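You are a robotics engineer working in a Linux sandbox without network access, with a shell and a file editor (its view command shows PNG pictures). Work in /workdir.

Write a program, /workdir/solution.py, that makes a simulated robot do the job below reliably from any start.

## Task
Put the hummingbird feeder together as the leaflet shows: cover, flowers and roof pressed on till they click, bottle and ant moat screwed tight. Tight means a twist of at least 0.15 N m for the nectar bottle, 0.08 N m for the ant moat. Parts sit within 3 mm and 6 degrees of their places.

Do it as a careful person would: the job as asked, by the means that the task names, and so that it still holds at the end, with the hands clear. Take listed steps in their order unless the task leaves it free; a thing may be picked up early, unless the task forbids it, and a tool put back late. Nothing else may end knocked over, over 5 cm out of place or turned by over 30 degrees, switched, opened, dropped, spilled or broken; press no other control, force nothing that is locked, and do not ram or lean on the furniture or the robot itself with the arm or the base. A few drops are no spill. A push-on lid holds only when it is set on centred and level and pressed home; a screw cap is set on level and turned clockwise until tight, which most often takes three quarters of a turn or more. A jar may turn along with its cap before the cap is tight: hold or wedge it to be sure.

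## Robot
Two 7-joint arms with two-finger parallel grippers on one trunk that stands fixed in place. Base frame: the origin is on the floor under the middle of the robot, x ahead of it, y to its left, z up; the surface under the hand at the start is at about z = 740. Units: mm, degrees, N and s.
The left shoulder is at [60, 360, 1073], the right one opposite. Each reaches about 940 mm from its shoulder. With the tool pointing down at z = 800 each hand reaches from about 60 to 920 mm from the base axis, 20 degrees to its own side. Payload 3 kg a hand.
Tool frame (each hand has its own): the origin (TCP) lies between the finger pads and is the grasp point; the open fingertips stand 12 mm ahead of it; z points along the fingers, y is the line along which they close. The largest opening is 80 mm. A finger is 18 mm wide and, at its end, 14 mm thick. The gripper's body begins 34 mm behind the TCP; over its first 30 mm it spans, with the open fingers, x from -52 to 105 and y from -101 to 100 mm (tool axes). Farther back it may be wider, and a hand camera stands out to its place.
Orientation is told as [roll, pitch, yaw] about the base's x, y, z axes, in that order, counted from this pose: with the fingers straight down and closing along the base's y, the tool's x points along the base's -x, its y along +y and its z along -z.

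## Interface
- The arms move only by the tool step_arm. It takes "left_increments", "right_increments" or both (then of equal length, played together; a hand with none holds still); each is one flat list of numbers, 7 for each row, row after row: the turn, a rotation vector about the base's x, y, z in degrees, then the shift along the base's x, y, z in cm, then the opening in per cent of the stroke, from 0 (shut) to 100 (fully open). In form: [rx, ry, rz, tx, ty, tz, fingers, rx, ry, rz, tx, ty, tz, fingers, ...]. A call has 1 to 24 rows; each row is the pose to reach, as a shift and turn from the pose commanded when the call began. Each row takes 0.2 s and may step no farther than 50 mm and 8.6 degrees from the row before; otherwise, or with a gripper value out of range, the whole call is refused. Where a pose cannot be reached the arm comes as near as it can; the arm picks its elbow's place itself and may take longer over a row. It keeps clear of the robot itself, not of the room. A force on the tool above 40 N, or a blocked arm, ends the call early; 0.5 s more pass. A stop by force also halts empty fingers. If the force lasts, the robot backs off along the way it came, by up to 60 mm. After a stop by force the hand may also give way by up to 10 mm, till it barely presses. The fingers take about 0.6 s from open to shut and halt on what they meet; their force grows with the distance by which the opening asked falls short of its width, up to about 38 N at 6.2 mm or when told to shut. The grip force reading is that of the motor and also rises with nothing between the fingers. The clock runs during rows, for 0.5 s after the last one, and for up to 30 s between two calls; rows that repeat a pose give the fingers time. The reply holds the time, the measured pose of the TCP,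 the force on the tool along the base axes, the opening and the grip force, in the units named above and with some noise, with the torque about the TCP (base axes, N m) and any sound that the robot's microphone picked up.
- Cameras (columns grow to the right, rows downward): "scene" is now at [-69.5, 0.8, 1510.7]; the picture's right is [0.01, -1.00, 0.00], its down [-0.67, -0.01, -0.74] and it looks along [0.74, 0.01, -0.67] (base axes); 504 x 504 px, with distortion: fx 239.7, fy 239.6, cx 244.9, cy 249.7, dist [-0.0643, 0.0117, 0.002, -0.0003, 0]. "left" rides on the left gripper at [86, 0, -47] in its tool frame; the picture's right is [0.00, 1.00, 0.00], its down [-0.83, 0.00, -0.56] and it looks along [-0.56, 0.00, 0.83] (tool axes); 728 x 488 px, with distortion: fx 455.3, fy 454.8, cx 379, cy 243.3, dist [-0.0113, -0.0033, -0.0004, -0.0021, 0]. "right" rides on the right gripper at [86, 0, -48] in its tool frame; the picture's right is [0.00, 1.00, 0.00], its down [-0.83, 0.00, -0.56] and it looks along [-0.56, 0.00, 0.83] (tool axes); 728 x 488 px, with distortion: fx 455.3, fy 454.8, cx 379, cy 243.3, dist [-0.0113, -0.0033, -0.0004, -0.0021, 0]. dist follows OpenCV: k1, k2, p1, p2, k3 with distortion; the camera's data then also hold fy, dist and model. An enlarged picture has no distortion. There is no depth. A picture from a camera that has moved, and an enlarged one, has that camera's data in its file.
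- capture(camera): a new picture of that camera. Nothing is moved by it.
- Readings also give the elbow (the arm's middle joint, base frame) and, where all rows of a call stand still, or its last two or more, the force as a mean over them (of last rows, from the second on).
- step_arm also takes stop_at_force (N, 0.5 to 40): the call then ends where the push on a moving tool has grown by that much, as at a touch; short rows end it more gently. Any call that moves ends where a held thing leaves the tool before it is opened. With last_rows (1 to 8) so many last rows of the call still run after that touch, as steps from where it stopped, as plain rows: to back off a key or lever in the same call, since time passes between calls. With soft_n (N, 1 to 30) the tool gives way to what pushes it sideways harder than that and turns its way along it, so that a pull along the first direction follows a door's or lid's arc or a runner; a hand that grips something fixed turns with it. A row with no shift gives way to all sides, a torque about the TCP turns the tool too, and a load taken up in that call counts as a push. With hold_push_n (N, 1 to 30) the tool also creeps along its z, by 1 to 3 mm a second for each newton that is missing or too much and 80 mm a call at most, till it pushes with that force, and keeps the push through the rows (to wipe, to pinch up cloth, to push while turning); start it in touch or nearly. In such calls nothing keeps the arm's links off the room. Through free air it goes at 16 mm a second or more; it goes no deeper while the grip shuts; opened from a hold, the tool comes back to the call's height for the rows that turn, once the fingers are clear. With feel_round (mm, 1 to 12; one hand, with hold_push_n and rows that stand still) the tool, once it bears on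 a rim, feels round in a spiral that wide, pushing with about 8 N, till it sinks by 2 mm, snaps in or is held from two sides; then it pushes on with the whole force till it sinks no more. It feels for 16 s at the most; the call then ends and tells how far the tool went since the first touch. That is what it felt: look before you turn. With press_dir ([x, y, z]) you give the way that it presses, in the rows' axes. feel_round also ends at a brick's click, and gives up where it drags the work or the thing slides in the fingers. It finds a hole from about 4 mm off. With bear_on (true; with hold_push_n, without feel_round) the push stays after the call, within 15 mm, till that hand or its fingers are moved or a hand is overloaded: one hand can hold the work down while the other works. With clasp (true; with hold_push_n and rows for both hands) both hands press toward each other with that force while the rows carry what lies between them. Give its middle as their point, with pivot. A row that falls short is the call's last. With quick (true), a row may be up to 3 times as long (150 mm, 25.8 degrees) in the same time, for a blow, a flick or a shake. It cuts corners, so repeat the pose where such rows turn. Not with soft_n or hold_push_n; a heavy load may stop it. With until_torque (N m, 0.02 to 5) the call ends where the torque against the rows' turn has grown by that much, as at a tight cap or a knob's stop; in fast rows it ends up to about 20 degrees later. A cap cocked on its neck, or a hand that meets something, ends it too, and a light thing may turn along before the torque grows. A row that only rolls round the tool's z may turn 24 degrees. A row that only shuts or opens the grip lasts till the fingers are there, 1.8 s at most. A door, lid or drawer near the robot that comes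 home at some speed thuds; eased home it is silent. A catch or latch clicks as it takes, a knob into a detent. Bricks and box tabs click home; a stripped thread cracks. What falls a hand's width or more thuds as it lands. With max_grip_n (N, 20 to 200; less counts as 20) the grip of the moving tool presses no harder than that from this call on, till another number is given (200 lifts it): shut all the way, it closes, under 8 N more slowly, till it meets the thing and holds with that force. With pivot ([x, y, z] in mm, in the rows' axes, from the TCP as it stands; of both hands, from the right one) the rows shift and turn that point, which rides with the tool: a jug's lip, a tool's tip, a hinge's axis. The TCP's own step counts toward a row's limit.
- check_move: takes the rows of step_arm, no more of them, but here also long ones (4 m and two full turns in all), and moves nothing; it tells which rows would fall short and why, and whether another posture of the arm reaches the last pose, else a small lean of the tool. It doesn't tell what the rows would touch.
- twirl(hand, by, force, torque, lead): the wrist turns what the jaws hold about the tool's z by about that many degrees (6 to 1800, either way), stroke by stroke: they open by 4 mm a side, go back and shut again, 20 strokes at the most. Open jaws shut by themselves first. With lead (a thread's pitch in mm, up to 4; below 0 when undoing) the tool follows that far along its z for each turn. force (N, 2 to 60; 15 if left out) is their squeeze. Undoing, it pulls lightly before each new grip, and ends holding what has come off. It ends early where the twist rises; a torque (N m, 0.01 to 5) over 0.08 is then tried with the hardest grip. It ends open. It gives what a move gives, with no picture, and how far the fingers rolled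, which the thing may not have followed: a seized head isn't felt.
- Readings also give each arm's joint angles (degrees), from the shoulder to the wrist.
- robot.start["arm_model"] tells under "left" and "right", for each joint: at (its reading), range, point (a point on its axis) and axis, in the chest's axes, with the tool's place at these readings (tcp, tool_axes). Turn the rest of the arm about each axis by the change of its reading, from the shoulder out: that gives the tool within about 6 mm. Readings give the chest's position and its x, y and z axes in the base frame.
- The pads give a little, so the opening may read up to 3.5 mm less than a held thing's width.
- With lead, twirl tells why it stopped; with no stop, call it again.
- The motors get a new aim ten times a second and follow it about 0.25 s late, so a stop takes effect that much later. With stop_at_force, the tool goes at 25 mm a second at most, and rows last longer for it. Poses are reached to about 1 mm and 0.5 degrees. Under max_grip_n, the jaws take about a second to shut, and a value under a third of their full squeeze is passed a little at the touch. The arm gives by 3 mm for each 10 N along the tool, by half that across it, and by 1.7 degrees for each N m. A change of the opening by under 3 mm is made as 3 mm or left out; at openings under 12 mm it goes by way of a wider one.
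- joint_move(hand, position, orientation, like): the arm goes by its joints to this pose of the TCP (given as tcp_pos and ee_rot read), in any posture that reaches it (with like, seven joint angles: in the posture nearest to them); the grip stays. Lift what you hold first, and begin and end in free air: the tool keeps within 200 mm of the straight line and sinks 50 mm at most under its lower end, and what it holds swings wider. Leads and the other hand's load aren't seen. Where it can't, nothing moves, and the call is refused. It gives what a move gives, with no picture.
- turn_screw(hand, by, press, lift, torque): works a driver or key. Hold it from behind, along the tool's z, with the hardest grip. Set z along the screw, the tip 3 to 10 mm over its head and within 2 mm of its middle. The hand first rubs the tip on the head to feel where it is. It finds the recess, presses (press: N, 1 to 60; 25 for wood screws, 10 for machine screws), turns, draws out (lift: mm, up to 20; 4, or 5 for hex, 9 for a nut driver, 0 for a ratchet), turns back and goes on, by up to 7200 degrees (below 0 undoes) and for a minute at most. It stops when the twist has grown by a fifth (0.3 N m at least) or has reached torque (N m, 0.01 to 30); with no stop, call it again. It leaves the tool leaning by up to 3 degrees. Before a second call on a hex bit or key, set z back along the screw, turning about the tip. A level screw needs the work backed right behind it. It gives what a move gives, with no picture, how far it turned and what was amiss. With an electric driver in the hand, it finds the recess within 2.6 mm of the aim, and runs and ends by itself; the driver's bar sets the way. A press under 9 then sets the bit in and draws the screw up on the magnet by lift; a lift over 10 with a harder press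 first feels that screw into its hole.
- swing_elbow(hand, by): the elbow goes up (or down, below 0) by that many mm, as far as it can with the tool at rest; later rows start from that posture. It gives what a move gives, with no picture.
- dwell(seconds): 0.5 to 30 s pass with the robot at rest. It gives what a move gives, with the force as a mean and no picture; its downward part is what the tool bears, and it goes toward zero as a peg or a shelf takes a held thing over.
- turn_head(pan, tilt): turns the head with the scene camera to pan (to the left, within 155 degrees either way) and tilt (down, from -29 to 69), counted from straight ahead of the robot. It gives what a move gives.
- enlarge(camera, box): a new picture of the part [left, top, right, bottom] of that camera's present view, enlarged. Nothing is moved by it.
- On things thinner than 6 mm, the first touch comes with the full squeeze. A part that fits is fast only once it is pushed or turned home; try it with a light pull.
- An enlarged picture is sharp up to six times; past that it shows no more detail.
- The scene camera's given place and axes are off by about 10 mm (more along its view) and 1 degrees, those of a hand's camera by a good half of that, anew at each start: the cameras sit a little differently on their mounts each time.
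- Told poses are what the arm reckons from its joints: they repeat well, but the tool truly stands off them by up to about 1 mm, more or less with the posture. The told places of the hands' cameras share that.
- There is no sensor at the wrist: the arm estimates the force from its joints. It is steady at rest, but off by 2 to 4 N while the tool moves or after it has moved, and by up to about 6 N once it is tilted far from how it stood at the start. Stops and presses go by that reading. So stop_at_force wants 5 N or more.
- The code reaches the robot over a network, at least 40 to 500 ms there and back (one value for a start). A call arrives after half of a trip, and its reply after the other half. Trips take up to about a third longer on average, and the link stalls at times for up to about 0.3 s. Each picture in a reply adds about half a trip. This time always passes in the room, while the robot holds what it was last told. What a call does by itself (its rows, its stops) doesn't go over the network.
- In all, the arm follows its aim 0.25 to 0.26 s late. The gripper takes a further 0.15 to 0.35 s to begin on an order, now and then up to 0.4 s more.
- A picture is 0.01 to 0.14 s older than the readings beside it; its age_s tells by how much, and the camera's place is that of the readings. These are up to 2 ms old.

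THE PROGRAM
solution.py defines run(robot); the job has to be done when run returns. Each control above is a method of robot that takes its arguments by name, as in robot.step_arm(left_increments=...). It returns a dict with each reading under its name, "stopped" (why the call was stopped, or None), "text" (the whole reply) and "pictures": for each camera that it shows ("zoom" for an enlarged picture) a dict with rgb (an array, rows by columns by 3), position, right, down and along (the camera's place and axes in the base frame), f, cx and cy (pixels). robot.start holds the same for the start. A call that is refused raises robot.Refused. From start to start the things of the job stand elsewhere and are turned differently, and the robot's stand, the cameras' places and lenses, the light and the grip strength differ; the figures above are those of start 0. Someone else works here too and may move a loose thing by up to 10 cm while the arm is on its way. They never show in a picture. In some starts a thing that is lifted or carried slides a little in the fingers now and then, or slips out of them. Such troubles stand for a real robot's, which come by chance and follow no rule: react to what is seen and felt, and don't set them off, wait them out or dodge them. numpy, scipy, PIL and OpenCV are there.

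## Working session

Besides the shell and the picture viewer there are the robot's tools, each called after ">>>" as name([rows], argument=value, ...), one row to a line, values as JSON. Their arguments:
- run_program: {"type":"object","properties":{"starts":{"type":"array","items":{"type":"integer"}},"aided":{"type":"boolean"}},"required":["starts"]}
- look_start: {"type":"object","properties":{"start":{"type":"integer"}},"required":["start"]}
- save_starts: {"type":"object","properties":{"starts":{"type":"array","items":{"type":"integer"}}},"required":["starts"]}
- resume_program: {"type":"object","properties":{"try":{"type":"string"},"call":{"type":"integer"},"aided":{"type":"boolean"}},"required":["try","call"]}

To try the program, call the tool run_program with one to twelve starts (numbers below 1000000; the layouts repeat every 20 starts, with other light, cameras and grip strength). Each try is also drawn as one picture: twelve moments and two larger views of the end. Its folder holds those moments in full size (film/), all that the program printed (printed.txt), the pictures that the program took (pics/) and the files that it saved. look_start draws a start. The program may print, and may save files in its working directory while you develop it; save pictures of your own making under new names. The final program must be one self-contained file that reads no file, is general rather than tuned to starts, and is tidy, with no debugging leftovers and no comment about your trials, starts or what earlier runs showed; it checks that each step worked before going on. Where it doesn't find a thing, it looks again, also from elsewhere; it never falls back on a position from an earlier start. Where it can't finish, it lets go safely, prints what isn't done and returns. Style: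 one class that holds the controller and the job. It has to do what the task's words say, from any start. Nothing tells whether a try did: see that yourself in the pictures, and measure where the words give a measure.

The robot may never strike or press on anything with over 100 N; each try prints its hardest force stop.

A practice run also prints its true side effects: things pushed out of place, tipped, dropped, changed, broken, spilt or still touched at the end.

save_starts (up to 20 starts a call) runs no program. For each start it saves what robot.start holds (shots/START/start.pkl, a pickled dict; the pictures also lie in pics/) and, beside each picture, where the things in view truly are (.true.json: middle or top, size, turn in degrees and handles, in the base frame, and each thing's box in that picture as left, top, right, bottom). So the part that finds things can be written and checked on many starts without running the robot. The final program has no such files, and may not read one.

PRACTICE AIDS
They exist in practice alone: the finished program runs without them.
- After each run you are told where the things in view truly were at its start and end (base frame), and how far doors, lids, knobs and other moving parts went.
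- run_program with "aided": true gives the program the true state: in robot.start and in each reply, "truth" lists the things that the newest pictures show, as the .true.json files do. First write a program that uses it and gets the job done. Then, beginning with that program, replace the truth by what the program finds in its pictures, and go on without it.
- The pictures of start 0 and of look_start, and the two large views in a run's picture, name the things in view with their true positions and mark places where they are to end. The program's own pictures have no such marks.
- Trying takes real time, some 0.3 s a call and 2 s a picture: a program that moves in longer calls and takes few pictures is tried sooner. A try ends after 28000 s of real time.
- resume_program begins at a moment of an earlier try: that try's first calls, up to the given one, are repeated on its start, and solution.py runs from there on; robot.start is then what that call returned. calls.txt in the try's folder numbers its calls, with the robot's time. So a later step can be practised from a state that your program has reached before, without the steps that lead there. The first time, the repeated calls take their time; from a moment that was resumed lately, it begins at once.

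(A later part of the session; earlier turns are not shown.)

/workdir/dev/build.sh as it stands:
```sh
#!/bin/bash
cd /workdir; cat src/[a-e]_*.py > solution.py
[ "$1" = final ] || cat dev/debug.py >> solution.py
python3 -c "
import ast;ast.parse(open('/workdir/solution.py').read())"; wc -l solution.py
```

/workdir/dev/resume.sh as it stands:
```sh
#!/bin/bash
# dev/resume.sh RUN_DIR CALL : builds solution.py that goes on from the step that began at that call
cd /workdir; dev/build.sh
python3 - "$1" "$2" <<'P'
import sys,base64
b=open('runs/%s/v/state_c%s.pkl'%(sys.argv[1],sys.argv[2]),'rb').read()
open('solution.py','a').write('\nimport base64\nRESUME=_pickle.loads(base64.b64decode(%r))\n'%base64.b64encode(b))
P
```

>>> run_program(starts=[0,4,10,11,2,17], aided=true)

```text
start 0: the program ran to its end; ended at 873 s after 408 calls; force stops 0; side effects: none; picture: runs/025_start0/film.png
truly, at the start (base frame, mm): feeder basin middle [689.0, 187.0, 757.0], turned -169.0 degrees; perch ring middle [701.0, 520.0, 757.0], turned -78.0 degrees; neck washer middle [662.0, 364.0, 754.0], turned -78.0 degrees; feeder cover middle [769.0, -64.0, 762.0], turned -96.0 degrees; feeder flower middle [647.0, -13.0, 759.0], turned -96.0 degrees; feeder flower middle [659.0, -88.0, 756.0], turned 50.0 degrees; feeder flower middle [518.0, -128.0, 752.0], turned -80.0 degrees; feeder flower middle [471.0, -43.0, 752.0], turned -101.0 degrees; feeder flower middle [623.0, -236.0, 759.0], turned -4.0 degrees; nectar bottle middle [772.0, -175.0, 808.0], turned -96.0 degrees; copper roof middle [784.0, 389.0, 769.0], turned -78.0 degrees; ant moat middle [705.0, -238.0, 775.0], turned -96.0 degrees; perch tray middle [710.0, 476.0, 748.0], turned -78.0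 degrees; flower tray middle [716.0, -133.0, 751.0], turned -96.0 degrees
truly, at the end (base frame, mm): feeder basin middle [468.0, 130.0, 757.0], turned -146.0 degrees; perch ring middle [469.0, 130.0, 756.0], turned 24.0 degrees; neck washer middle [468.0, 131.0, 784.0], turned -1.0 degrees; feeder cover middle [467.0, 130.0, 786.0], turned 102.0 degrees; feeder flower middle [488.0, 96.0, 788.0], turned 101.0 degrees; feeder flower middle [472.0, 170.0, 788.0], turned -150.0 degrees; feeder flower middle [431.0, 146.0, 788.0], turned 25.0 degrees; feeder flower middle [441.0, 100.0, 788.0], turned 79.0 degrees; feeder flower middle [507.0, 139.0, 788.0], turned 95.0 degrees; nectar bottle middle [467.0, 130.0, 851.0], turned 90.0 degrees; copper roof middle [467.0, 130.0, 928.0], turned 66.0 degrees; ant moat middle [467.0, 130.0, 970.0], turned -143.0 degrees; yellow t-shirt middle [660.0, 802.0, 762.0], its own corners (two of the hem, then the upper outer ends) [[683.0, 751.0, 743.0], [654.0, 806.0, 742.0], [722.0, 834.0, 741.0], [545.0, 758.0, 741.0]], the middle of its top edge [625.0, 847.0, 742.0], 22% lying open
Mishap: the roof needs another grip.
The feeder is assembled.

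start 4: the program ran to its end; ended at 768 s after 306 calls; force stops 0; side effects: none; picture: runs/025_start4/film.png
truly, at the start (base frame, mm): feeder basin middle [765.0, 192.0, 757.0], turned 100.0 degrees; perch ring middle [740.0, 530.0, 757.0], turned -91.0 degrees; neck washer middle [668.0, 386.0, 754.0], turned -91.0 degrees; feeder cover middle [764.0, -51.0, 762.0], turned -89.0 degrees; feeder flower middle [636.0, -16.0, 759.0], turned -89.0 degrees; feeder flower middle [528.0, -60.0, 752.0], turned -70.0 degrees; feeder flower middle [606.0, -123.0, 756.0], turned -156.0 degrees; feeder flower middle [652.0, -155.0, 755.0], turned 5.0 degrees; feeder flower middle [641.0, -240.0, 759.0], turned 3.0 degrees; nectar bottle middle [781.0, -161.0, 808.0], turned -89.0 degrees; copper roof middle [793.0, 384.0, 769.0], turned -91.0 degrees; ant moat middle [722.0, -232.0, 775.0], turned -89.0 degrees; flower tray middle [720.0, -127.0, 751.0], turned -89.0 degrees
truly, at the end (base frame, mm): feeder basin middle [465.0, 92.0, 757.0], turned -38.0 degrees; perch ring middle [465.0, 92.0, 756.0], turned -138.0 degrees; neck washer middle [671.0, 376.0, 754.0], turned -105.0 degrees; feeder cover middle [465.0, 92.0, 786.0], turned -54.0 degrees; feeder flower middle [432.0, 115.0, 788.0], turned -56.0 degrees; feeder flower middle [505.0, 92.0, 788.0], turned -11.0 degrees; feeder flower middle [433.0, 68.0, 788.0], turned 122.0 degrees; feeder flower middle [477.0, 54.0, 788.0], turned -6.0 degrees; feeder flower middle [477.0, 130.0, 788.0], turned 49.0 degrees; nectar bottle middle [781.0, -161.0, 808.0], turned -89.0 degrees; copper roof middle [793.0, 384.0, 769.0], turned -91.0 degrees; ant moat middle [723.0, -232.0, 775.0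], turned -89.0 degrees; yellow t-shirt middle [660.0, 802.0, 762.0], its own corners (two of the hem, then the upper outer ends) [[683.0, 751.0, 743.0], [654.0, 806.0, 742.0], [722.0, 834.0, 741.0], [545.0, 758.0, 741.0]], the middle of its top edge [625.0, 847.0, 742.0], 22% lying open
Mishap: the washer has slipped out.
Mishap: the washer has slipped out.
Mishap: the washer has slipped out.
Mishap: the arm was stopped on its way.
Mishap: the washer has slipped out.
Mishap: the washer has slipped out.
Mishap: the arm was stopped on its way.
Not done: washer, bottle, roof, moat

start 10: the program ran to its end; ended at 808 s after 355 calls; force stops 1, the hardest at 47 N; side effects: none; picture: runs/025_start10/film.png
truly, at the start (base frame, mm): feeder basin middle [605.0, 176.0, 757.0], turned -7.0 degrees; perch ring middle [681.0, 519.0, 757.0], turned -86.0 degrees; neck washer middle [622.0, 370.0, 754.0], turned -86.0 degrees; feeder cover middle [705.0, -55.0, 762.0], turned -90.0 degrees; feeder flower middle [578.0, -18.0, 759.0], turned -90.0 degrees; feeder flower middle [474.0, -106.0, 752.0], turned -36.0 degrees; feeder flower middle [511.0, -37.0, 751.0], turned -37.0 degrees; feeder flower middle [605.0, -116.0, 755.0], turned -43.0 degrees; feeder flower middle [578.0, -242.0, 759.0], turned 2.0 degrees; nectar bottle middle [720.0, -165.0, 808.0], turned -90.0 degrees; copper roof middle [747.0, 379.0, 769.0], turned -86.0 degrees; ant moat middle [660.0, -235.0, 775.0], turned -90.0 degrees; flower tray middle [660.0, -130.0, 751.0], turned -90.0 degrees; perch tray middle [684.0, 475.0, 748.0], turned -86.0 degrees; feeder leaflet middle [955.0, 206.0, 873.0], turned -96.0 degrees
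truly, at the end (base frame, mm): feeder basin middle [466.0, -248.0, 757.0], turned 83.0 degrees; perch ring middle [467.0, -247.0, 757.0], turned 90.0 degrees; neck washer middle [476.0, -358.0, 770.0], turned -5.0 degrees; feeder cover middle [477.0, -359.0, 771.0], turned 69.0 degrees; feeder flower middle [475.0, -398.0, 762.0], turned 110.0 degrees; feeder flower middle [438.0, -370.0, 771.0], turned 101.0 degrees; feeder flower middle [502.0, -329.0, 781.0], turned 103.0 degrees; feeder flower middle [455.0, -327.0, 783.0], turned -125.0 degrees; feeder flower middle [514.0, -372.0, 769.0], turned -77.0 degrees; nectar bottle middle [479.0, -379.0, 842.0], turned -109.0 degrees; copper roof middle [747.0, 379.0, 769.0], turned -86.0 degrees; ant moat middle [660.0, -235.0, 775.0], turned -90.0 degrees; yellow t-shirt middle [610.0, 802.0, 762.0], its own corners (two of the hem, then the upper outer ends) [[633.0, 751.0, 743.0], [604.0, 806.0, 742.0], [672.0, 834.0, 741.0], [495.0, 758.0, 741.0]], the middle of its top edge [575.0, 847.0, 742.0], 22% lying open
Mishap: the arm was stopped on its way.
Mishap: the washer has slipped out.
Mishap: the arm was stopped on its way.
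Mishap: the feeder is not to be seen.
Mishap: the feeder is not to be seen.
Mishap: the feeder is not to be seen.
Mishap: the feeder is not to be seen.
Mishap: the feeder is not to be seen.
Mishap: the feeder is not to be seen.
Not done: bottle, roof, moat

start 11: the program ran to its end; ended at 824 s after 369 calls; force stops 0; side effects: none; picture: runs/025_start11/film.png
truly, at the start (base frame, mm): feeder basin middle [816.0, 240.0, 757.0], turned 95.0 degrees; perch ring middle [742.0, 639.0, 757.0], turned -106.0 degrees; neck washer middle [634.0, 519.0, 754.0], turned -106.0 degrees; feeder cover middle [770.0, 42.0, 762.0], turned -96.0 degrees; feeder flower middle [648.0, 91.0, 759.0], turned -96.0 degrees; feeder flower middle [658.0, -15.0, 756.0], turned -19.0 degrees; feeder flower middle [571.0, -95.0, 751.0], turned 45.0 degrees; feeder flower middle [637.0, -77.0, 759.0], turned -27.0 degrees; feeder flower middle [626.0, -132.0, 759.0], turned -4.0 degrees; nectar bottle middle [775.0, -69.0, 808.0], turned -96.0 degrees; copper roof middle [754.0, 484.0, 769.0], turned -106.0 degrees; ant moat middle [708.0, -133.0, 775.0], turned -96.0 degrees; flower tray middle [718.0, -29.0, 751.0], turned -96.0 degrees
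truly, at the end (base frame, mm): feeder basin middle [455.0, 64.0, 757.0], turned -95.0 degrees; perch ring middle [454.0, 63.0, 756.0], turned 168.0 degrees; neck washer middle [455.0, 65.0, 786.0], turned -26.0 degrees; feeder cover middle [455.0, 64.0, 787.0], turned 39.0 degrees; feeder flower middle [433.0, 31.0, 790.0], turned 79.0 degrees; feeder flower middle [480.0, 34.0, 790.0], turned 109.0 degrees; feeder flower middle [453.0, 104.0, 790.0], turned 148.0 degrees; feeder flower middle [416.0, 75.0, 790.0], turned 71.0 degrees; feeder flower middle [492.0, 79.0, 790.0], turned 105.0 degrees; nectar bottle middle [455.0, 64.0, 852.0], turned 65.0 degrees; copper roof middle [455.0, 64.0, 929.0], turned 28.0 degrees; ant moat middle [455.0, 64.0, 971.0], turned -119.0 degrees
The feeder is assembled.

start 2: the program ran to its end; ended at 661 s after 298 calls; force stops 0; side effects: none; picture: runs/025_start2/film.png
truly, at the start (base frame, mm): feeder basin middle [631.0, 241.0, 757.0], turned 157.0 degrees; perch ring middle [596.0, 596.0, 757.0], turned -89.0 degrees; neck washer middle [527.0, 451.0, 754.0], turned -89.0 degrees; feeder cover middle [652.0, 1.0, 762.0], turned -88.0 degrees; feeder flower middle [524.0, 34.0, 759.0], turned -88.0 degrees; feeder flower middle [469.0, 22.0, 752.0], turned -111.0 degrees; feeder flower middle [463.0, -157.0, 751.0], turned 23.0 degrees; feeder flower middle [473.0, -82.0, 752.0], turned 126.0 degrees; feeder flower middle [530.0, -190.0, 759.0], turned 4.0 degrees; nectar bottle middle [670.0, -109.0, 808.0], turned -88.0 degrees; copper roof middle [652.0, 452.0, 769.0], turned -89.0 degrees; ant moat middle [612.0, -180.0, 775.0], turned -88.0 degrees; flower tray middle [609.0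, -75.0, 751.0], turned -88.0 degrees; perch tray middle [596.0, 551.0, 748.0], turned -89.0 degrees; feeder leaflet middle [917.0, 231.0, 873.0], turned -97.0 degrees
truly, at the end (base frame, mm): feeder basin middle [422.0, 213.0, 757.0], turned -3.0 degrees; perch ring middle [422.0, 212.0, 756.0], turned -132.0 degrees; neck washer middle [423.0, 214.0, 785.0], turned 172.0 degrees; feeder cover middle [422.0, 213.0, 786.0], turned -142.0 degrees; feeder flower middle [461.0, 202.0, 788.0], turned -28.0 degrees; feeder flower middle [398.0, 245.0, 788.0], turned -69.0 degrees; feeder flower middle [424.0, 173.0, 788.0], turned -93.0 degrees; feeder flower middle [385.0, 199.0, 788.0], turned -7.0 degrees; nectar bottle middle [422.0, 213.0, 851.0], turned -114.0 degrees; copper roof middle [601.0, 386.0, 771.0], turned -117.0 degrees; ant moat middle [610.0, -181.0, 775.0], turned -88.0 degrees; perch tray middle [596.0, 551.0, 748.0], turned -89.0 degrees; yellow t-shirt middle [560.0, 852.0, 762.0], its own corners (two of the hem, then the upper outer ends) [[583.0, 801.0, 743.0], [554.0, 856.0, 742.0], [622.0, 884.0, 741.0], [445.0, 808.0, 741.0]], the middle of its top edge [525.0, 897.0, 742.0], 22% lying open
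Mishap: the arm was stopped on its way.
Mishap: there is no way to take hold of the roof.
Mishap: there is no way to take hold of the roof.
Mishap: there is no way to take hold of the roof.
Mishap: there is no way to take hold of the roof.
Mishap: there is no way to take hold of the roof.
Mishap: there is no way to take hold of the roof.
Not done: roof, moat

start 17: the program ran to its end; ended at 833 s after 368 calls; force stops 0; side effects: none; picture: runs/025_start17/film.png
truly, at the start (base frame, mm): feeder basin middle [581.0, 138.0, 757.0], turned -156.0 degrees; perch ring middle [611.0, 507.0, 757.0], turned -98.0 degrees; neck washer middle [521.0, 373.0, 754.0], turned -98.0 degrees; feeder cover middle [663.0, -51.0, 762.0], turned -90.0 degrees; feeder flower middle [536.0, -14.0, 759.0], turned -90.0 degrees; feeder flower middle [524.0, -92.0, 756.0], turned -13.0 degrees; feeder flower middle [379.0, -22.0, 752.0], turned 154.0 degrees; feeder flower middle [523.0, -193.0, 756.0], turned 13.0 degrees; feeder flower middle [535.0, -238.0, 759.0], turned 2.0 degrees; nectar bottle middle [677.0, -161.0, 808.0], turned -90.0 degrees; copper roof middle [645.0, 356.0, 769.0], turned -98.0 degrees; ant moat middle [617.0, -231.0, 775.0], turned -90.0 degrees; flower tray middle [617.0, -126.0, 751.0], turned -90.0 degrees; perch tray middle [604.0, 462.0, 748.0], turned -98.0 degrees
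truly, at the end (base frame, mm): feeder basin middle [445.0, 182.0, 757.0], turned -122.0 degrees; perch ring middle [447.0, 183.0, 756.0], turned 24.0 degrees; neck washer middle [445.0, 182.0, 785.0], turned -4.0 degrees; feeder cover middle [445.0, 182.0, 786.0], turned 107.0 degrees; feeder flower middle [421.0, 149.0, 788.0], turned 108.0 degrees; feeder flower middle [446.0, 222.0, 788.0], turned -179.0 degrees; feeder flower middle [407.0, 194.0, 788.0], turned -114.0 degrees; feeder flower middle [483.0, 193.0, 788.0], turned 48.0 degrees; feeder flower middle [468.0, 149.0, 788.0], turned -107.0 degrees; nectar bottle middle [445.0, 182.0, 851.0], turned 96.0 degrees; copper roof middle [445.0, 182.0, 928.0], turned 63.0 degrees; ant moat middle [445.0, 182.0, 970.0], turned -91.0 degrees; yellow t-shirt middle [560.0, 802.0, 762.0], its own corners (two of the hem, then the upper outer ends) [[583.0, 751.0, 743.0], [554.0, 806.0, 742.0], [622.0, 834.0, 741.0], [445.0, 758.0, 741.0]], the middle of its top edge [525.0, 847.0, 742.0], 22% lying open; perch tray middle [604.0, 462.0, 748.0], turned -98.0 degrees
The feeder is assembled.
```

```bash
cd /workdir
for s in 0 4 10 11 2 17; do echo "== $s"; grep -h "INHAND\|RAISE\|left the tool\|thud\|pop\|crack\|JOINTS" runs/025_start$s/log.txt | cut -c1-190 | awk '/INHAND/{k=$4; if(k!=p || 1) print; p=k; next}{print}' | grep -v "INHAND basin" | head -42; done
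```

```text
== 0
 152.7 c55     INHAND ring true [-0.1 83.1 12.4] believed [-0.1 84.1 11.4] tilt 0 slant0 z799
 188.5 c73     INHAND cover true [-1.8  0.3 12.1] believed [-0.2  0.  11.5] tilt 0 slant0 z804
 224.6 c92     INHAND flower true [-0.9 -0.1  6.9] believed [-0.  -0.   7.6] tilt 0 slant0 z789
 266.0 c116     INHAND flower true [ 0.  -0.5  7. ] believed [ 0.  -0.   7.6] tilt 0 slant0 z789
 296.0 c133     INHAND flower true [-0.6 -0.1  7. ] believed [-0.3  0.   7.5] tilt 0 slant0 z796
 340.5 c157     INHAND flower true [ 0.5 -0.2  6.4] believed [ 0.1 -0.   7.6] tilt 0 slant0 z796
 384.0 c181     INHAND flower true [-0.3 -0.4  6.9] believed [0.2 0.  7.6] tilt 0 slant0 z793
 429.7 c206     INHAND washer true [ 0.3 -0.3 13. ] believed [-0.3 -0.  12. ] tilt 0 slant0 z797
 462.9 c224      INHAND bottle true [-2.2  0.  50.2] believed [-0.1  0.  49.3] tilt 0 slant0 z887
 514.4 c244    ARM right {'hold_push_n': 28} [457.6, 124.5, 904.9] [0.0, -0.7, -30.1] F [-0.3, 1.5, 23.8] M [-0.45, 0.3, 0.09] w 55.2 ['heard: pop']
 635.1 c293     INHAND roof true [-0.  -0.9 10.2] believed [-0.1  0.  10.3] tilt 0 slant0 z810
 664.6 c313     RAISE hover RuntimeError('the roof needs another grip')
 688.1 c326     INHAND roof true [-0.9 -0.  11.1] believed [ 0.2  0.  10.9] tilt 0 slant0 z804
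 704.0 c336    ARM right {'hold_push_n': 29} [464.7, 125.9, 937.8] [-0.6, 0.1, 97.0] F [-3.2, -6.9, 30.4] M [0.13, 0.1, 0.01] w 24.9 ['heard: snap, pop']
 724.1 c349      INHAND moat true [-1.1 -0.3  5.5] believed [ 0.5 -0.   5.7] tilt 0 slant0 z812
== 4
 188.1 c55     INHAND ring true [ 0.1 84.4 12. ] believed [-0.2 84.1 10.4] tilt 0 slant0 z800
 201.4 c60    INHAND ring true [ 0.3 85.1 10.4] believed [ 0.3 83.5 10.4] tilt 1 slant0 z769
 231.2 c73     INHAND cover true [-1.2 -0.2 11.5] believed [-0.2 -0.  11.6] tilt 0 slant0 z804
 275.7 c92     INHAND flower true [-0.5 -0.4  7.4] believed [-0.1  0.   7.6] tilt 0 slant0 z789
 331.8 c116     INHAND flower true [-0.5 -0.1  7.4] believed [-0.1 -0.   7.7] tilt 0 slant0 z796
 368.9 c133     INHAND flower true [-0.3 -0.5  6.7] believed [0.  0.  7.4] tilt 0 slant0 z796
 418.3 c155     INHAND flower true [-1.6 -0.2 11.2] believed [-0.4  0.  11.5] tilt 0 slant0 z797
 492.8 c179     INHAND flower true [-1.8 -0.1 14. ] believed [-1.8  0.  13.7] tilt 49 slant21 z797
 496.1 c180      INHAND flower true [-2.2  0.2 13.8] believed [-1.8  0.  13.7] tilt 1 slant36 z854
 548.0 c204     INHAND washer true [-0.8  0.7 45.6] believed [-0.   0.  12.4] tilt 0 slant0 z800
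 551.4 c205      INHAND washer true [249.9 257.6 114.2] believed [-0.   0.  12.4] tilt 0 slant0 z869
 551.4 c206     RAISE hover RuntimeError('the washer has slipped out')
 587.2 c223     INHAND washer true [-1.4  0.7 44.7] believed [ 0.2 -0.1 12.2] tilt 0 slant0 z799
 590.6 c224      INHAND washer true [248.4 258.3 115.7] believed [ 0.2 -0.1 12.2] tilt 0 slant0 z868
 590.6 c225     RAISE hover RuntimeError('the washer has slipped out')
 627.5 c242     INHAND washer true [-2.5 -4.8 43.9] believed [ 0.2  0.  12.2] tilt 0 slant0 z798
 631.0 c243      INHAND washer true [242.  259.5 112.5] believed [ 0.2  0.  12.2] tilt 0 slant0 z868
 631.0 c244     RAISE hover RuntimeError('the washer has slipped out')
 666.4 c261     INHAND washer true [-1.7  1.3 26.6] believed [ 0.2  0.  11.4] tilt 0 slant0 z781
 666.4 c261     ARM left {} [667.2, 378.7, 780.6] [-0.1, -0.2, 0.1] F [-0.2, -0.6, 0.9] M [-0.05, -0.14, -0.26] w 23.2 ['stopped in row 3 (left hand): the held thing left the tool; the comma
 666.4 c261     RAISE move RuntimeError('the arm was stopped on its way')
 668.5 c262     INHAND washer true [-1.7  1.7 66.4] believed [ 0.2  0.  11.4] tilt 0 slant0 z820
 672.0 c263      INHAND washer true [241.8 259.2 113.3] believed [ 0.2  0.  11.4] tilt 0 slant0 z867
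 672.0 c264     RAISE hover RuntimeError('the washer has slipped out')
 708.2 c281     INHAND washer true [-3.3 -2.  44.6] believed [-0.4  0.  11.7] tilt 0 slant0 z799
 711.1 c282      INHAND washer true [238.  259.4 113.1] believed [-0.4  0.  11.7] tilt 0 slant0 z867
 711.1 c283     RAISE hover RuntimeError('the washer has slipped out')
 746.2 c300     INHAND washer true [-1.4 -0.1 22.2] believed [ 0.3  0.  11.9] tilt 0 slant0 z776
 746.2 c300     ARM left {} [669.6, 376.1, 776.2] [0.0, 0.0, 0.0] F [0.4, 0.6, -0.1] M [-0.2, -0.04, -0.21] w 23.2 ['stopped in row 2 (left hand): the held thing left the tool; the commanded
 746.2 c300     RAISE move RuntimeError('the arm was stopped on its way')
 753.5 c301     INHAND washer true [554.8 152.2  23.4] believed [ 0.3  0.  11.9] tilt 0 slant0 z780
 756.9 c302    INHAND washer true [554.4 151.4  -3.6] believed [ 0.3  0.  11.9] tilt 0 slant0 z753
== 10
 158.3 c55     INHAND ring true [ 0.  84.3 11.5] believed [ 0.6 84.1 10.7] tilt 0 slant0 z800
 192.3 c72     INHAND cover true [-1.3  0.5 11.8] believed [ 0.4 -0.  11.3] tilt 0 slant0 z804
 229.0 c91     INHAND flower true [-0.3  0.2  7.4] believed [0.4 0.  7.5] tilt 0 slant0 z789
 275.6 c115     INHAND flower true [-0.3  0.5  7.1] believed [ 0.1 -0.   7.5] tilt 0 slant0 z796
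 326.7 c140     INHAND flower true [ 0.2 -0.5  6.9] believed [0.4 0.  7.8] tilt 0 slant0 z797
 394.7 c164     INHAND flower true [ 0.7 -0.3 13.5] believed [ 2.5 -0.  13.1] tilt 48 slant15 z794
 397.7 c165      INHAND flower true [ 0.8 -0.1 14. ] believed [ 2.5 -0.  13.1] tilt 1 slant36 z854
 468.4 c190     INHAND flower true [ 0.   0.1 13.9] believed [ 1.9 -0.  12.7] tilt 49 slant24 z797
 473.4 c191      INHAND flower true [-0.4  0.2 13.6] believed [ 1.9 -0.  12.7] tilt 16 slant22 z852
 475.1 c192      INHAND flower true [-0.2  0.3 13.9] believed [ 1.9 -0.  12.7] tilt 1 slant30 z854
 519.4 c216     INHAND washer true [-3.8  0.6 13.8] believed [ 0.2  0.  12.2] tilt 0 slant0 z768
 519.4 c216     ARM left {} [620.2, 369.6, 767.8] [-0.1, 0.1, -18.2] F [1.1, -0.3, 0.2] M [-0.11, 0.24, 0.18] w 23.2 ['stopped in row 1 (left hand): the held thing left the tool; the command
 519.4 c216     RAISE move RuntimeError('the arm was stopped on its way')
 521.1 c217     INHAND washer true [-3.8  0.6 54. ] believed [ 0.2  0.  12.2] tilt 0 slant0 z808
 523.8 c218      INHAND washer true [205.  235.2 115.1] believed [ 0.2  0.  12.2] tilt 0 slant0 z868
 523.8 c219     RAISE hover RuntimeError('the washer has slipped out')
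 554.1 c236     INHAND washer true [-1.5  0.6 12.7] believed [-0.1  0.  12.1] tilt 0 slant0 z797
 589.2 c254      INHAND bottle true [-2.2 -0.1 49.8] believed [ 0.1 -0.1 49.1] tilt 0 slant0 z888
 615.0 c268     INHAND bottle true [-0.7 -0.1 50.5] believed [ 0.4 -0.  46.4] tilt 0 slant0 z910
 648.5 c288       ARM right {} [456.0, -250.5, 910.7] [-0.3, -0.5, 91.2] F [1.6, -1.9, 2.6] M [0.18, 0.14, 0.04] w 54.8 ['heard: pop', 'stopped in row 20 (right hand): the force on the tool 
 648.5 c288       RAISE move RuntimeError('the arm was stopped on its way')
 664.7 c294       INHAND bottle true [-1.7 -0.4 49.1] believed [ 0.3 -0.1 46.6] tilt 0 slant0 z1045
 675.0 c299      RAISE hover RuntimeError('the feeder is not to be seen')
 698.4 c309      RAISE hover RuntimeError('the feeder is not to be seen')
 722.1 c319      RAISE hover RuntimeError('the feeder is not to be seen')
 745.6 c329      RAISE hover RuntimeError('the feeder is not to be seen')
 768.9 c339      RAISE hover RuntimeError('the feeder is not to be seen')
 792.4 c349      RAISE hover RuntimeError('the feeder is not to be seen')
 799.3 c350     INHAND bottle true [-15.1   8.   39.8] believed [ 0.5 -0.2 47.1] tilt 21 slant2 z883
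 802.1 c352    INHAND bottle true [-15.1   6.3  39.6] believed [ 0.5 -0.2 47.1] tilt 21 slant2 z883
== 11
 155.0 c55     INHAND ring true [-1.1 84.4 16.5] believed [-0.1 84.1 11. ] tilt 2 slant0 z799
 159.3 c56      INHAND ring true [-0.8 83.5 21.1] believed [-0.1 84.1 11. ] tilt 4 slant0 z875
 161.0 c58      INHAND ring true [-1.3 83.  21.6] believed [-0.3 83.6 20. ] tilt 1 slant3 z880
 166.9 c60    INHAND ring true [-0.6 83.6 17.6] believed [-0.3 83.6 20. ] tilt 2 slant4 z770
 187.4 c72     INHAND cover true [-1.2  0.1 12.1] believed [-0.2 -0.  11.2] tilt 0 slant0 z804
 224.4 c91     INHAND flower true [-0.  -0.3  7.3] believed [-0.4  0.   7.5] tilt 0 slant0 z796
 267.4 c115     INHAND flower true [-0.8  0.   7.6] believed [-0.2  0.   7.3] tilt 0 slant0 z797
 312.9 c140     INHAND flower true [-0.4 -0.4  6.8] believed [-0.5  0.   7.9] tilt 0 slant0 z793
 357.1 c164     INHAND flower true [-0.7  0.   6.8] believed [-0.1 -0.   7.5] tilt 0 slant0 z797
 413.8 c186     INHAND flower true [-1.9 -0.3 13.1] believed [-1.2  0.  13.3] tilt 49 slant30 z791
 416.8 c187      INHAND flower true [-2.1  0.2 12.9] believed [-1.2  0.  13.3] tilt 1 slant18 z855
 441.9 c203     INHAND washer true [-1.3  0.  13. ] believed [ 0.1 -0.  11.9] tilt 0 slant0 z798
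 475.2 c221      INHAND bottle true [-0.6 -0.1 50.2] believed [-0.1 -0.1 48.8] tilt 0 slant0 z887
 549.1 c251    ARM right {'hold_push_n': 28} [455.9, 62.0, 904.2] [-0.1, -0.2, 75.3] F [-4.8, -3.9, 28.1] M [-0.28, 0.09, 0.01] w 55.6 ['heard: pop']
 643.6 c290     INHAND roof true [-1.1  0.  10.1] believed [ 0.1 -0.  10.9] tilt 0 slant0 z809
 655.5 c296    INHAND roof true [0.2 0.1 8.8] believed [ 0.1  0.  10.3] tilt 0 slant0 z937
 655.5 c296    ARM left {'hold_push_n': 29} [455.9, 60.8, 936.8] [0.3, 0.2, -83.1] F [-7.4, 1.7, 27.8] M [0.06, 0.16, -0.02] w 24.6 ['heard: snap, pop']
 678.6 c310      INHAND moat true [-1.2 -0.4  5.6] believed [-0.  -0.   5.4] tilt 0 slant0 z811
== 2
 150.5 c55     INHAND ring true [-0.4 84.6 11.7] believed [ 0.8 84.1 11.1] tilt 0 slant0 z800
 181.8 c72     INHAND cover true [-1.1  0.1 11.4] believed [-0.1 -0.  11.5] tilt 0 slant0 z804
 219.3 c91     INHAND flower true [-0.2  1.   6.7] believed [0.1 0.  7.1] tilt 0 slant0 z796
 222.9 c92      INHAND flower true [-0.9 -0.3  6. ] believed [0.1 0.  7.1] tilt 0 slant0 z849
 254.9 c108     INHAND flower true [-0.3  0.9  9. ] believed [-0.   0.  10.5] tilt 4 slant0 z792
 258.0 c109      INHAND flower true [-0.3  0.8  8.3] believed [-0.   0.  10.5] tilt 1 slant0 z852
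 290.2 c126     INHAND flower true [-0.6 -0.3  7.4] believed [-0.2  0.   7.6] tilt 2 slant0 z789
 336.0 c150     INHAND flower true [ 0.1 -0.2  6.4] believed [0.4 0.  7.5] tilt 0 slant0 z795
 383.5 c174     INHAND flower true [ 0.9 -0.5 10.9] believed [ 1.9 -0.  11.2] tilt 49 slant19 z791
 387.4 c175      INHAND flower true [ 1.5  0.5 11.9] believed [ 1.9 -0.  11.2] tilt 0 slant30 z853
 429.7 c199     INHAND washer true [-1.1  0.9 13.2] believed [-0.1  0.  12.8] tilt 1 slant0 z798
 458.3 c216      INHAND bottle true [-0.6  0.1 49.9] believed [ 0.1 -0.1 49.5] tilt 0 slant0 z888
 510.7 c238     JOINTS [144.3, 31.0, -120.2, 152.2, 35.3, 50.1, -197.2]
 534.9 c246    JOINTS [127.9, 28.7, -100.0, 153.3, 45.6, 41.5, -203.4]
 535.9 c247    JOINTS [130.9, 27.2, -103.1, 153.9, 42.9, 40.9, -201.4]
 537.3 c248    JOINTS [130.9, 27.2, -103.0, 154.0, 42.9, 40.9, -201.4]
 539.0 c249     JOINTS [139.8, 35.8, -115.5, 152.4, 41.5, 52.8, -201.4]
 562.9 c257    JOINTS [125.5, 36.9, -96.9, 152.7, 54.5, 47.1, -209.4]
 563.8 c258    JOINTS [128.5, 32.9, -99.9, 153.6, 49.8, 44.6, -206.2]
 565.0 c259    JOINTS [128.6, 33.0, -100.2, 153.6, 49.7, 44.7, -206.2]
 567.0 c260     JOINTS [138.6, 37.9, -114.2, 152.5, 43.9, 54.1, -203.2]
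 590.8 c268    JOINTS [125.1, 36.9, -96.2, 152.8, 54.9, 46.8, -208.8]
 591.8 c269    JOINTS [128.2, 32.6, -99.6, 153.7, 49.7, 44.4, -206.4]
 592.9 c270    JOINTS [128.4, 32.7, -99.8, 153.7, 49.6, 44.6, -206.4]
 594.7 c271     JOINTS [138.4, 37.5, -114.1, 152.5, 43.7, 54.6, -204.5]
 617.8 c282     INHAND roof true [-0.6 -0.7 10.3] believed [ 0.1 -0.  10.7] tilt 0 slant0 z809
 620.3 c283      INHAND roof true [-28.8   7.2 116.1] believed [ 0.1 -0.  10.7] tilt 15 slant0 z887
 620.3 c283      ARM left {} [574.8, 371.9, 887.1] [0.4, 0.1, 12.6] F [-0.5, 0.1, 0.4] M [0.13, 0.1, 0.03] w 0.0 ['stopped in row 9 (left hand): the held thing left the tool; the commanded p
 620.3 c283      RAISE move RuntimeError('the arm was stopped on its way')
 640.1 c292     RAISE plan_pick RuntimeError('there is no way to take hold of the roof')
 643.7 c293     RAISE plan_pick RuntimeError('there is no way to take hold of the roof')
 646.8 c294     RAISE plan_pick RuntimeError('there is no way to take hold of the roof')
 650.0 c295     RAISE plan_pick RuntimeError('there is no way to take hold of the roof')
 653.1 c296     RAISE plan_pick RuntimeError('there is no way to take hold of the roof')
 656.3 c297     RAISE plan_pick RuntimeError('there is no way to take hold of the roof')
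== 17
 157.0 c55     INHAND ring true [ 0.5 83.5 12.3] believed [ 0.1 84.1 11.3] tilt 0 slant0 z799
 197.7 c75     INHAND cover true [-0.8  0.7 12.7] believed [ 0.1 -0.  11.3] tilt 0 slant0 z805
 232.8 c94     INHAND flower true [-0.2  0.6  6.4] believed [-0.3 -0.   7.2] tilt 0 slant0 z788
 276.2 c118     INHAND flower true [-0.7  1.1  7.1] believed [-0.2  0.   7.5] tilt 0 slant0 z797
 322.6 c142     INHAND flower true [-0.3  0.2  7.5] believed [0.1 0.  7.5] tilt 0 slant0 z796
 357.0 c159     INHAND flower true [ 0.2 -0.1  6.2] believed [ 0.2 -0.   7.4] tilt 0 slant0 z793
 389.3 c176     INHAND flower true [-0.8  0.1 12. ] believed [-0.2  0.  11.7] tilt 0 slant0 z798
 433.6 c200    ARM left {} [520.7, 373.2, 766.5] [-0.2, -0.5, -17.8] F [0.6, -0.3, 1.3] M [-0.05, 0.21, -0.12] w 22.0 ['stopped in row 1 (left hand): the held thing left the tool; the comman
 435.2 c201     INHAND washer true [ 0.5  0.4 11.5] believed [ 0.1  0.  11.7] tilt 0 slant1 z796
 444.3 c206    INHAND washer true [ 0.4  0.1 11.5] believed [-0.   0.1 12.5] tilt 2 slant1 z816
 468.0 c219      INHAND bottle true [-1.   0.5 49.7] believed [ 0.   0.  49.4] tilt 0 slant0 z889
 516.4 c238    ARM right {'hold_push_n': 28} [436.0, 170.8, 906.2] [-0.1, 0.0, 82.9] F [-6.1, -4.4, 28.7] M [-0.48, 0.11, -0.02] w 55.2 ['heard: pop']
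 643.2 c288     INHAND roof true [ 0.5 -0.5 10.5] believed [ 0.3 -0.  10.7] tilt 0 slant0 z810
 679.0 c308      INHAND moat true [-1.3  0.7  5.6] believed [-0.1 -0.   5.3] tilt 0 slant0 z811
 699.4 c316    INHAND moat true [0.2 0.3 6.5] believed [-0.1 -0.1  5.7] tilt 0 slant0 z978
```

```bash
cd /workdir; sed -n '/===== screw_on bottle/,$p' runs/025_start0/log.txt | grep -v "ARM.*{} .*\[\]$" | cut -c1-200 | sed 's/  */ /g' | head -150
```

```text
(no output)
```

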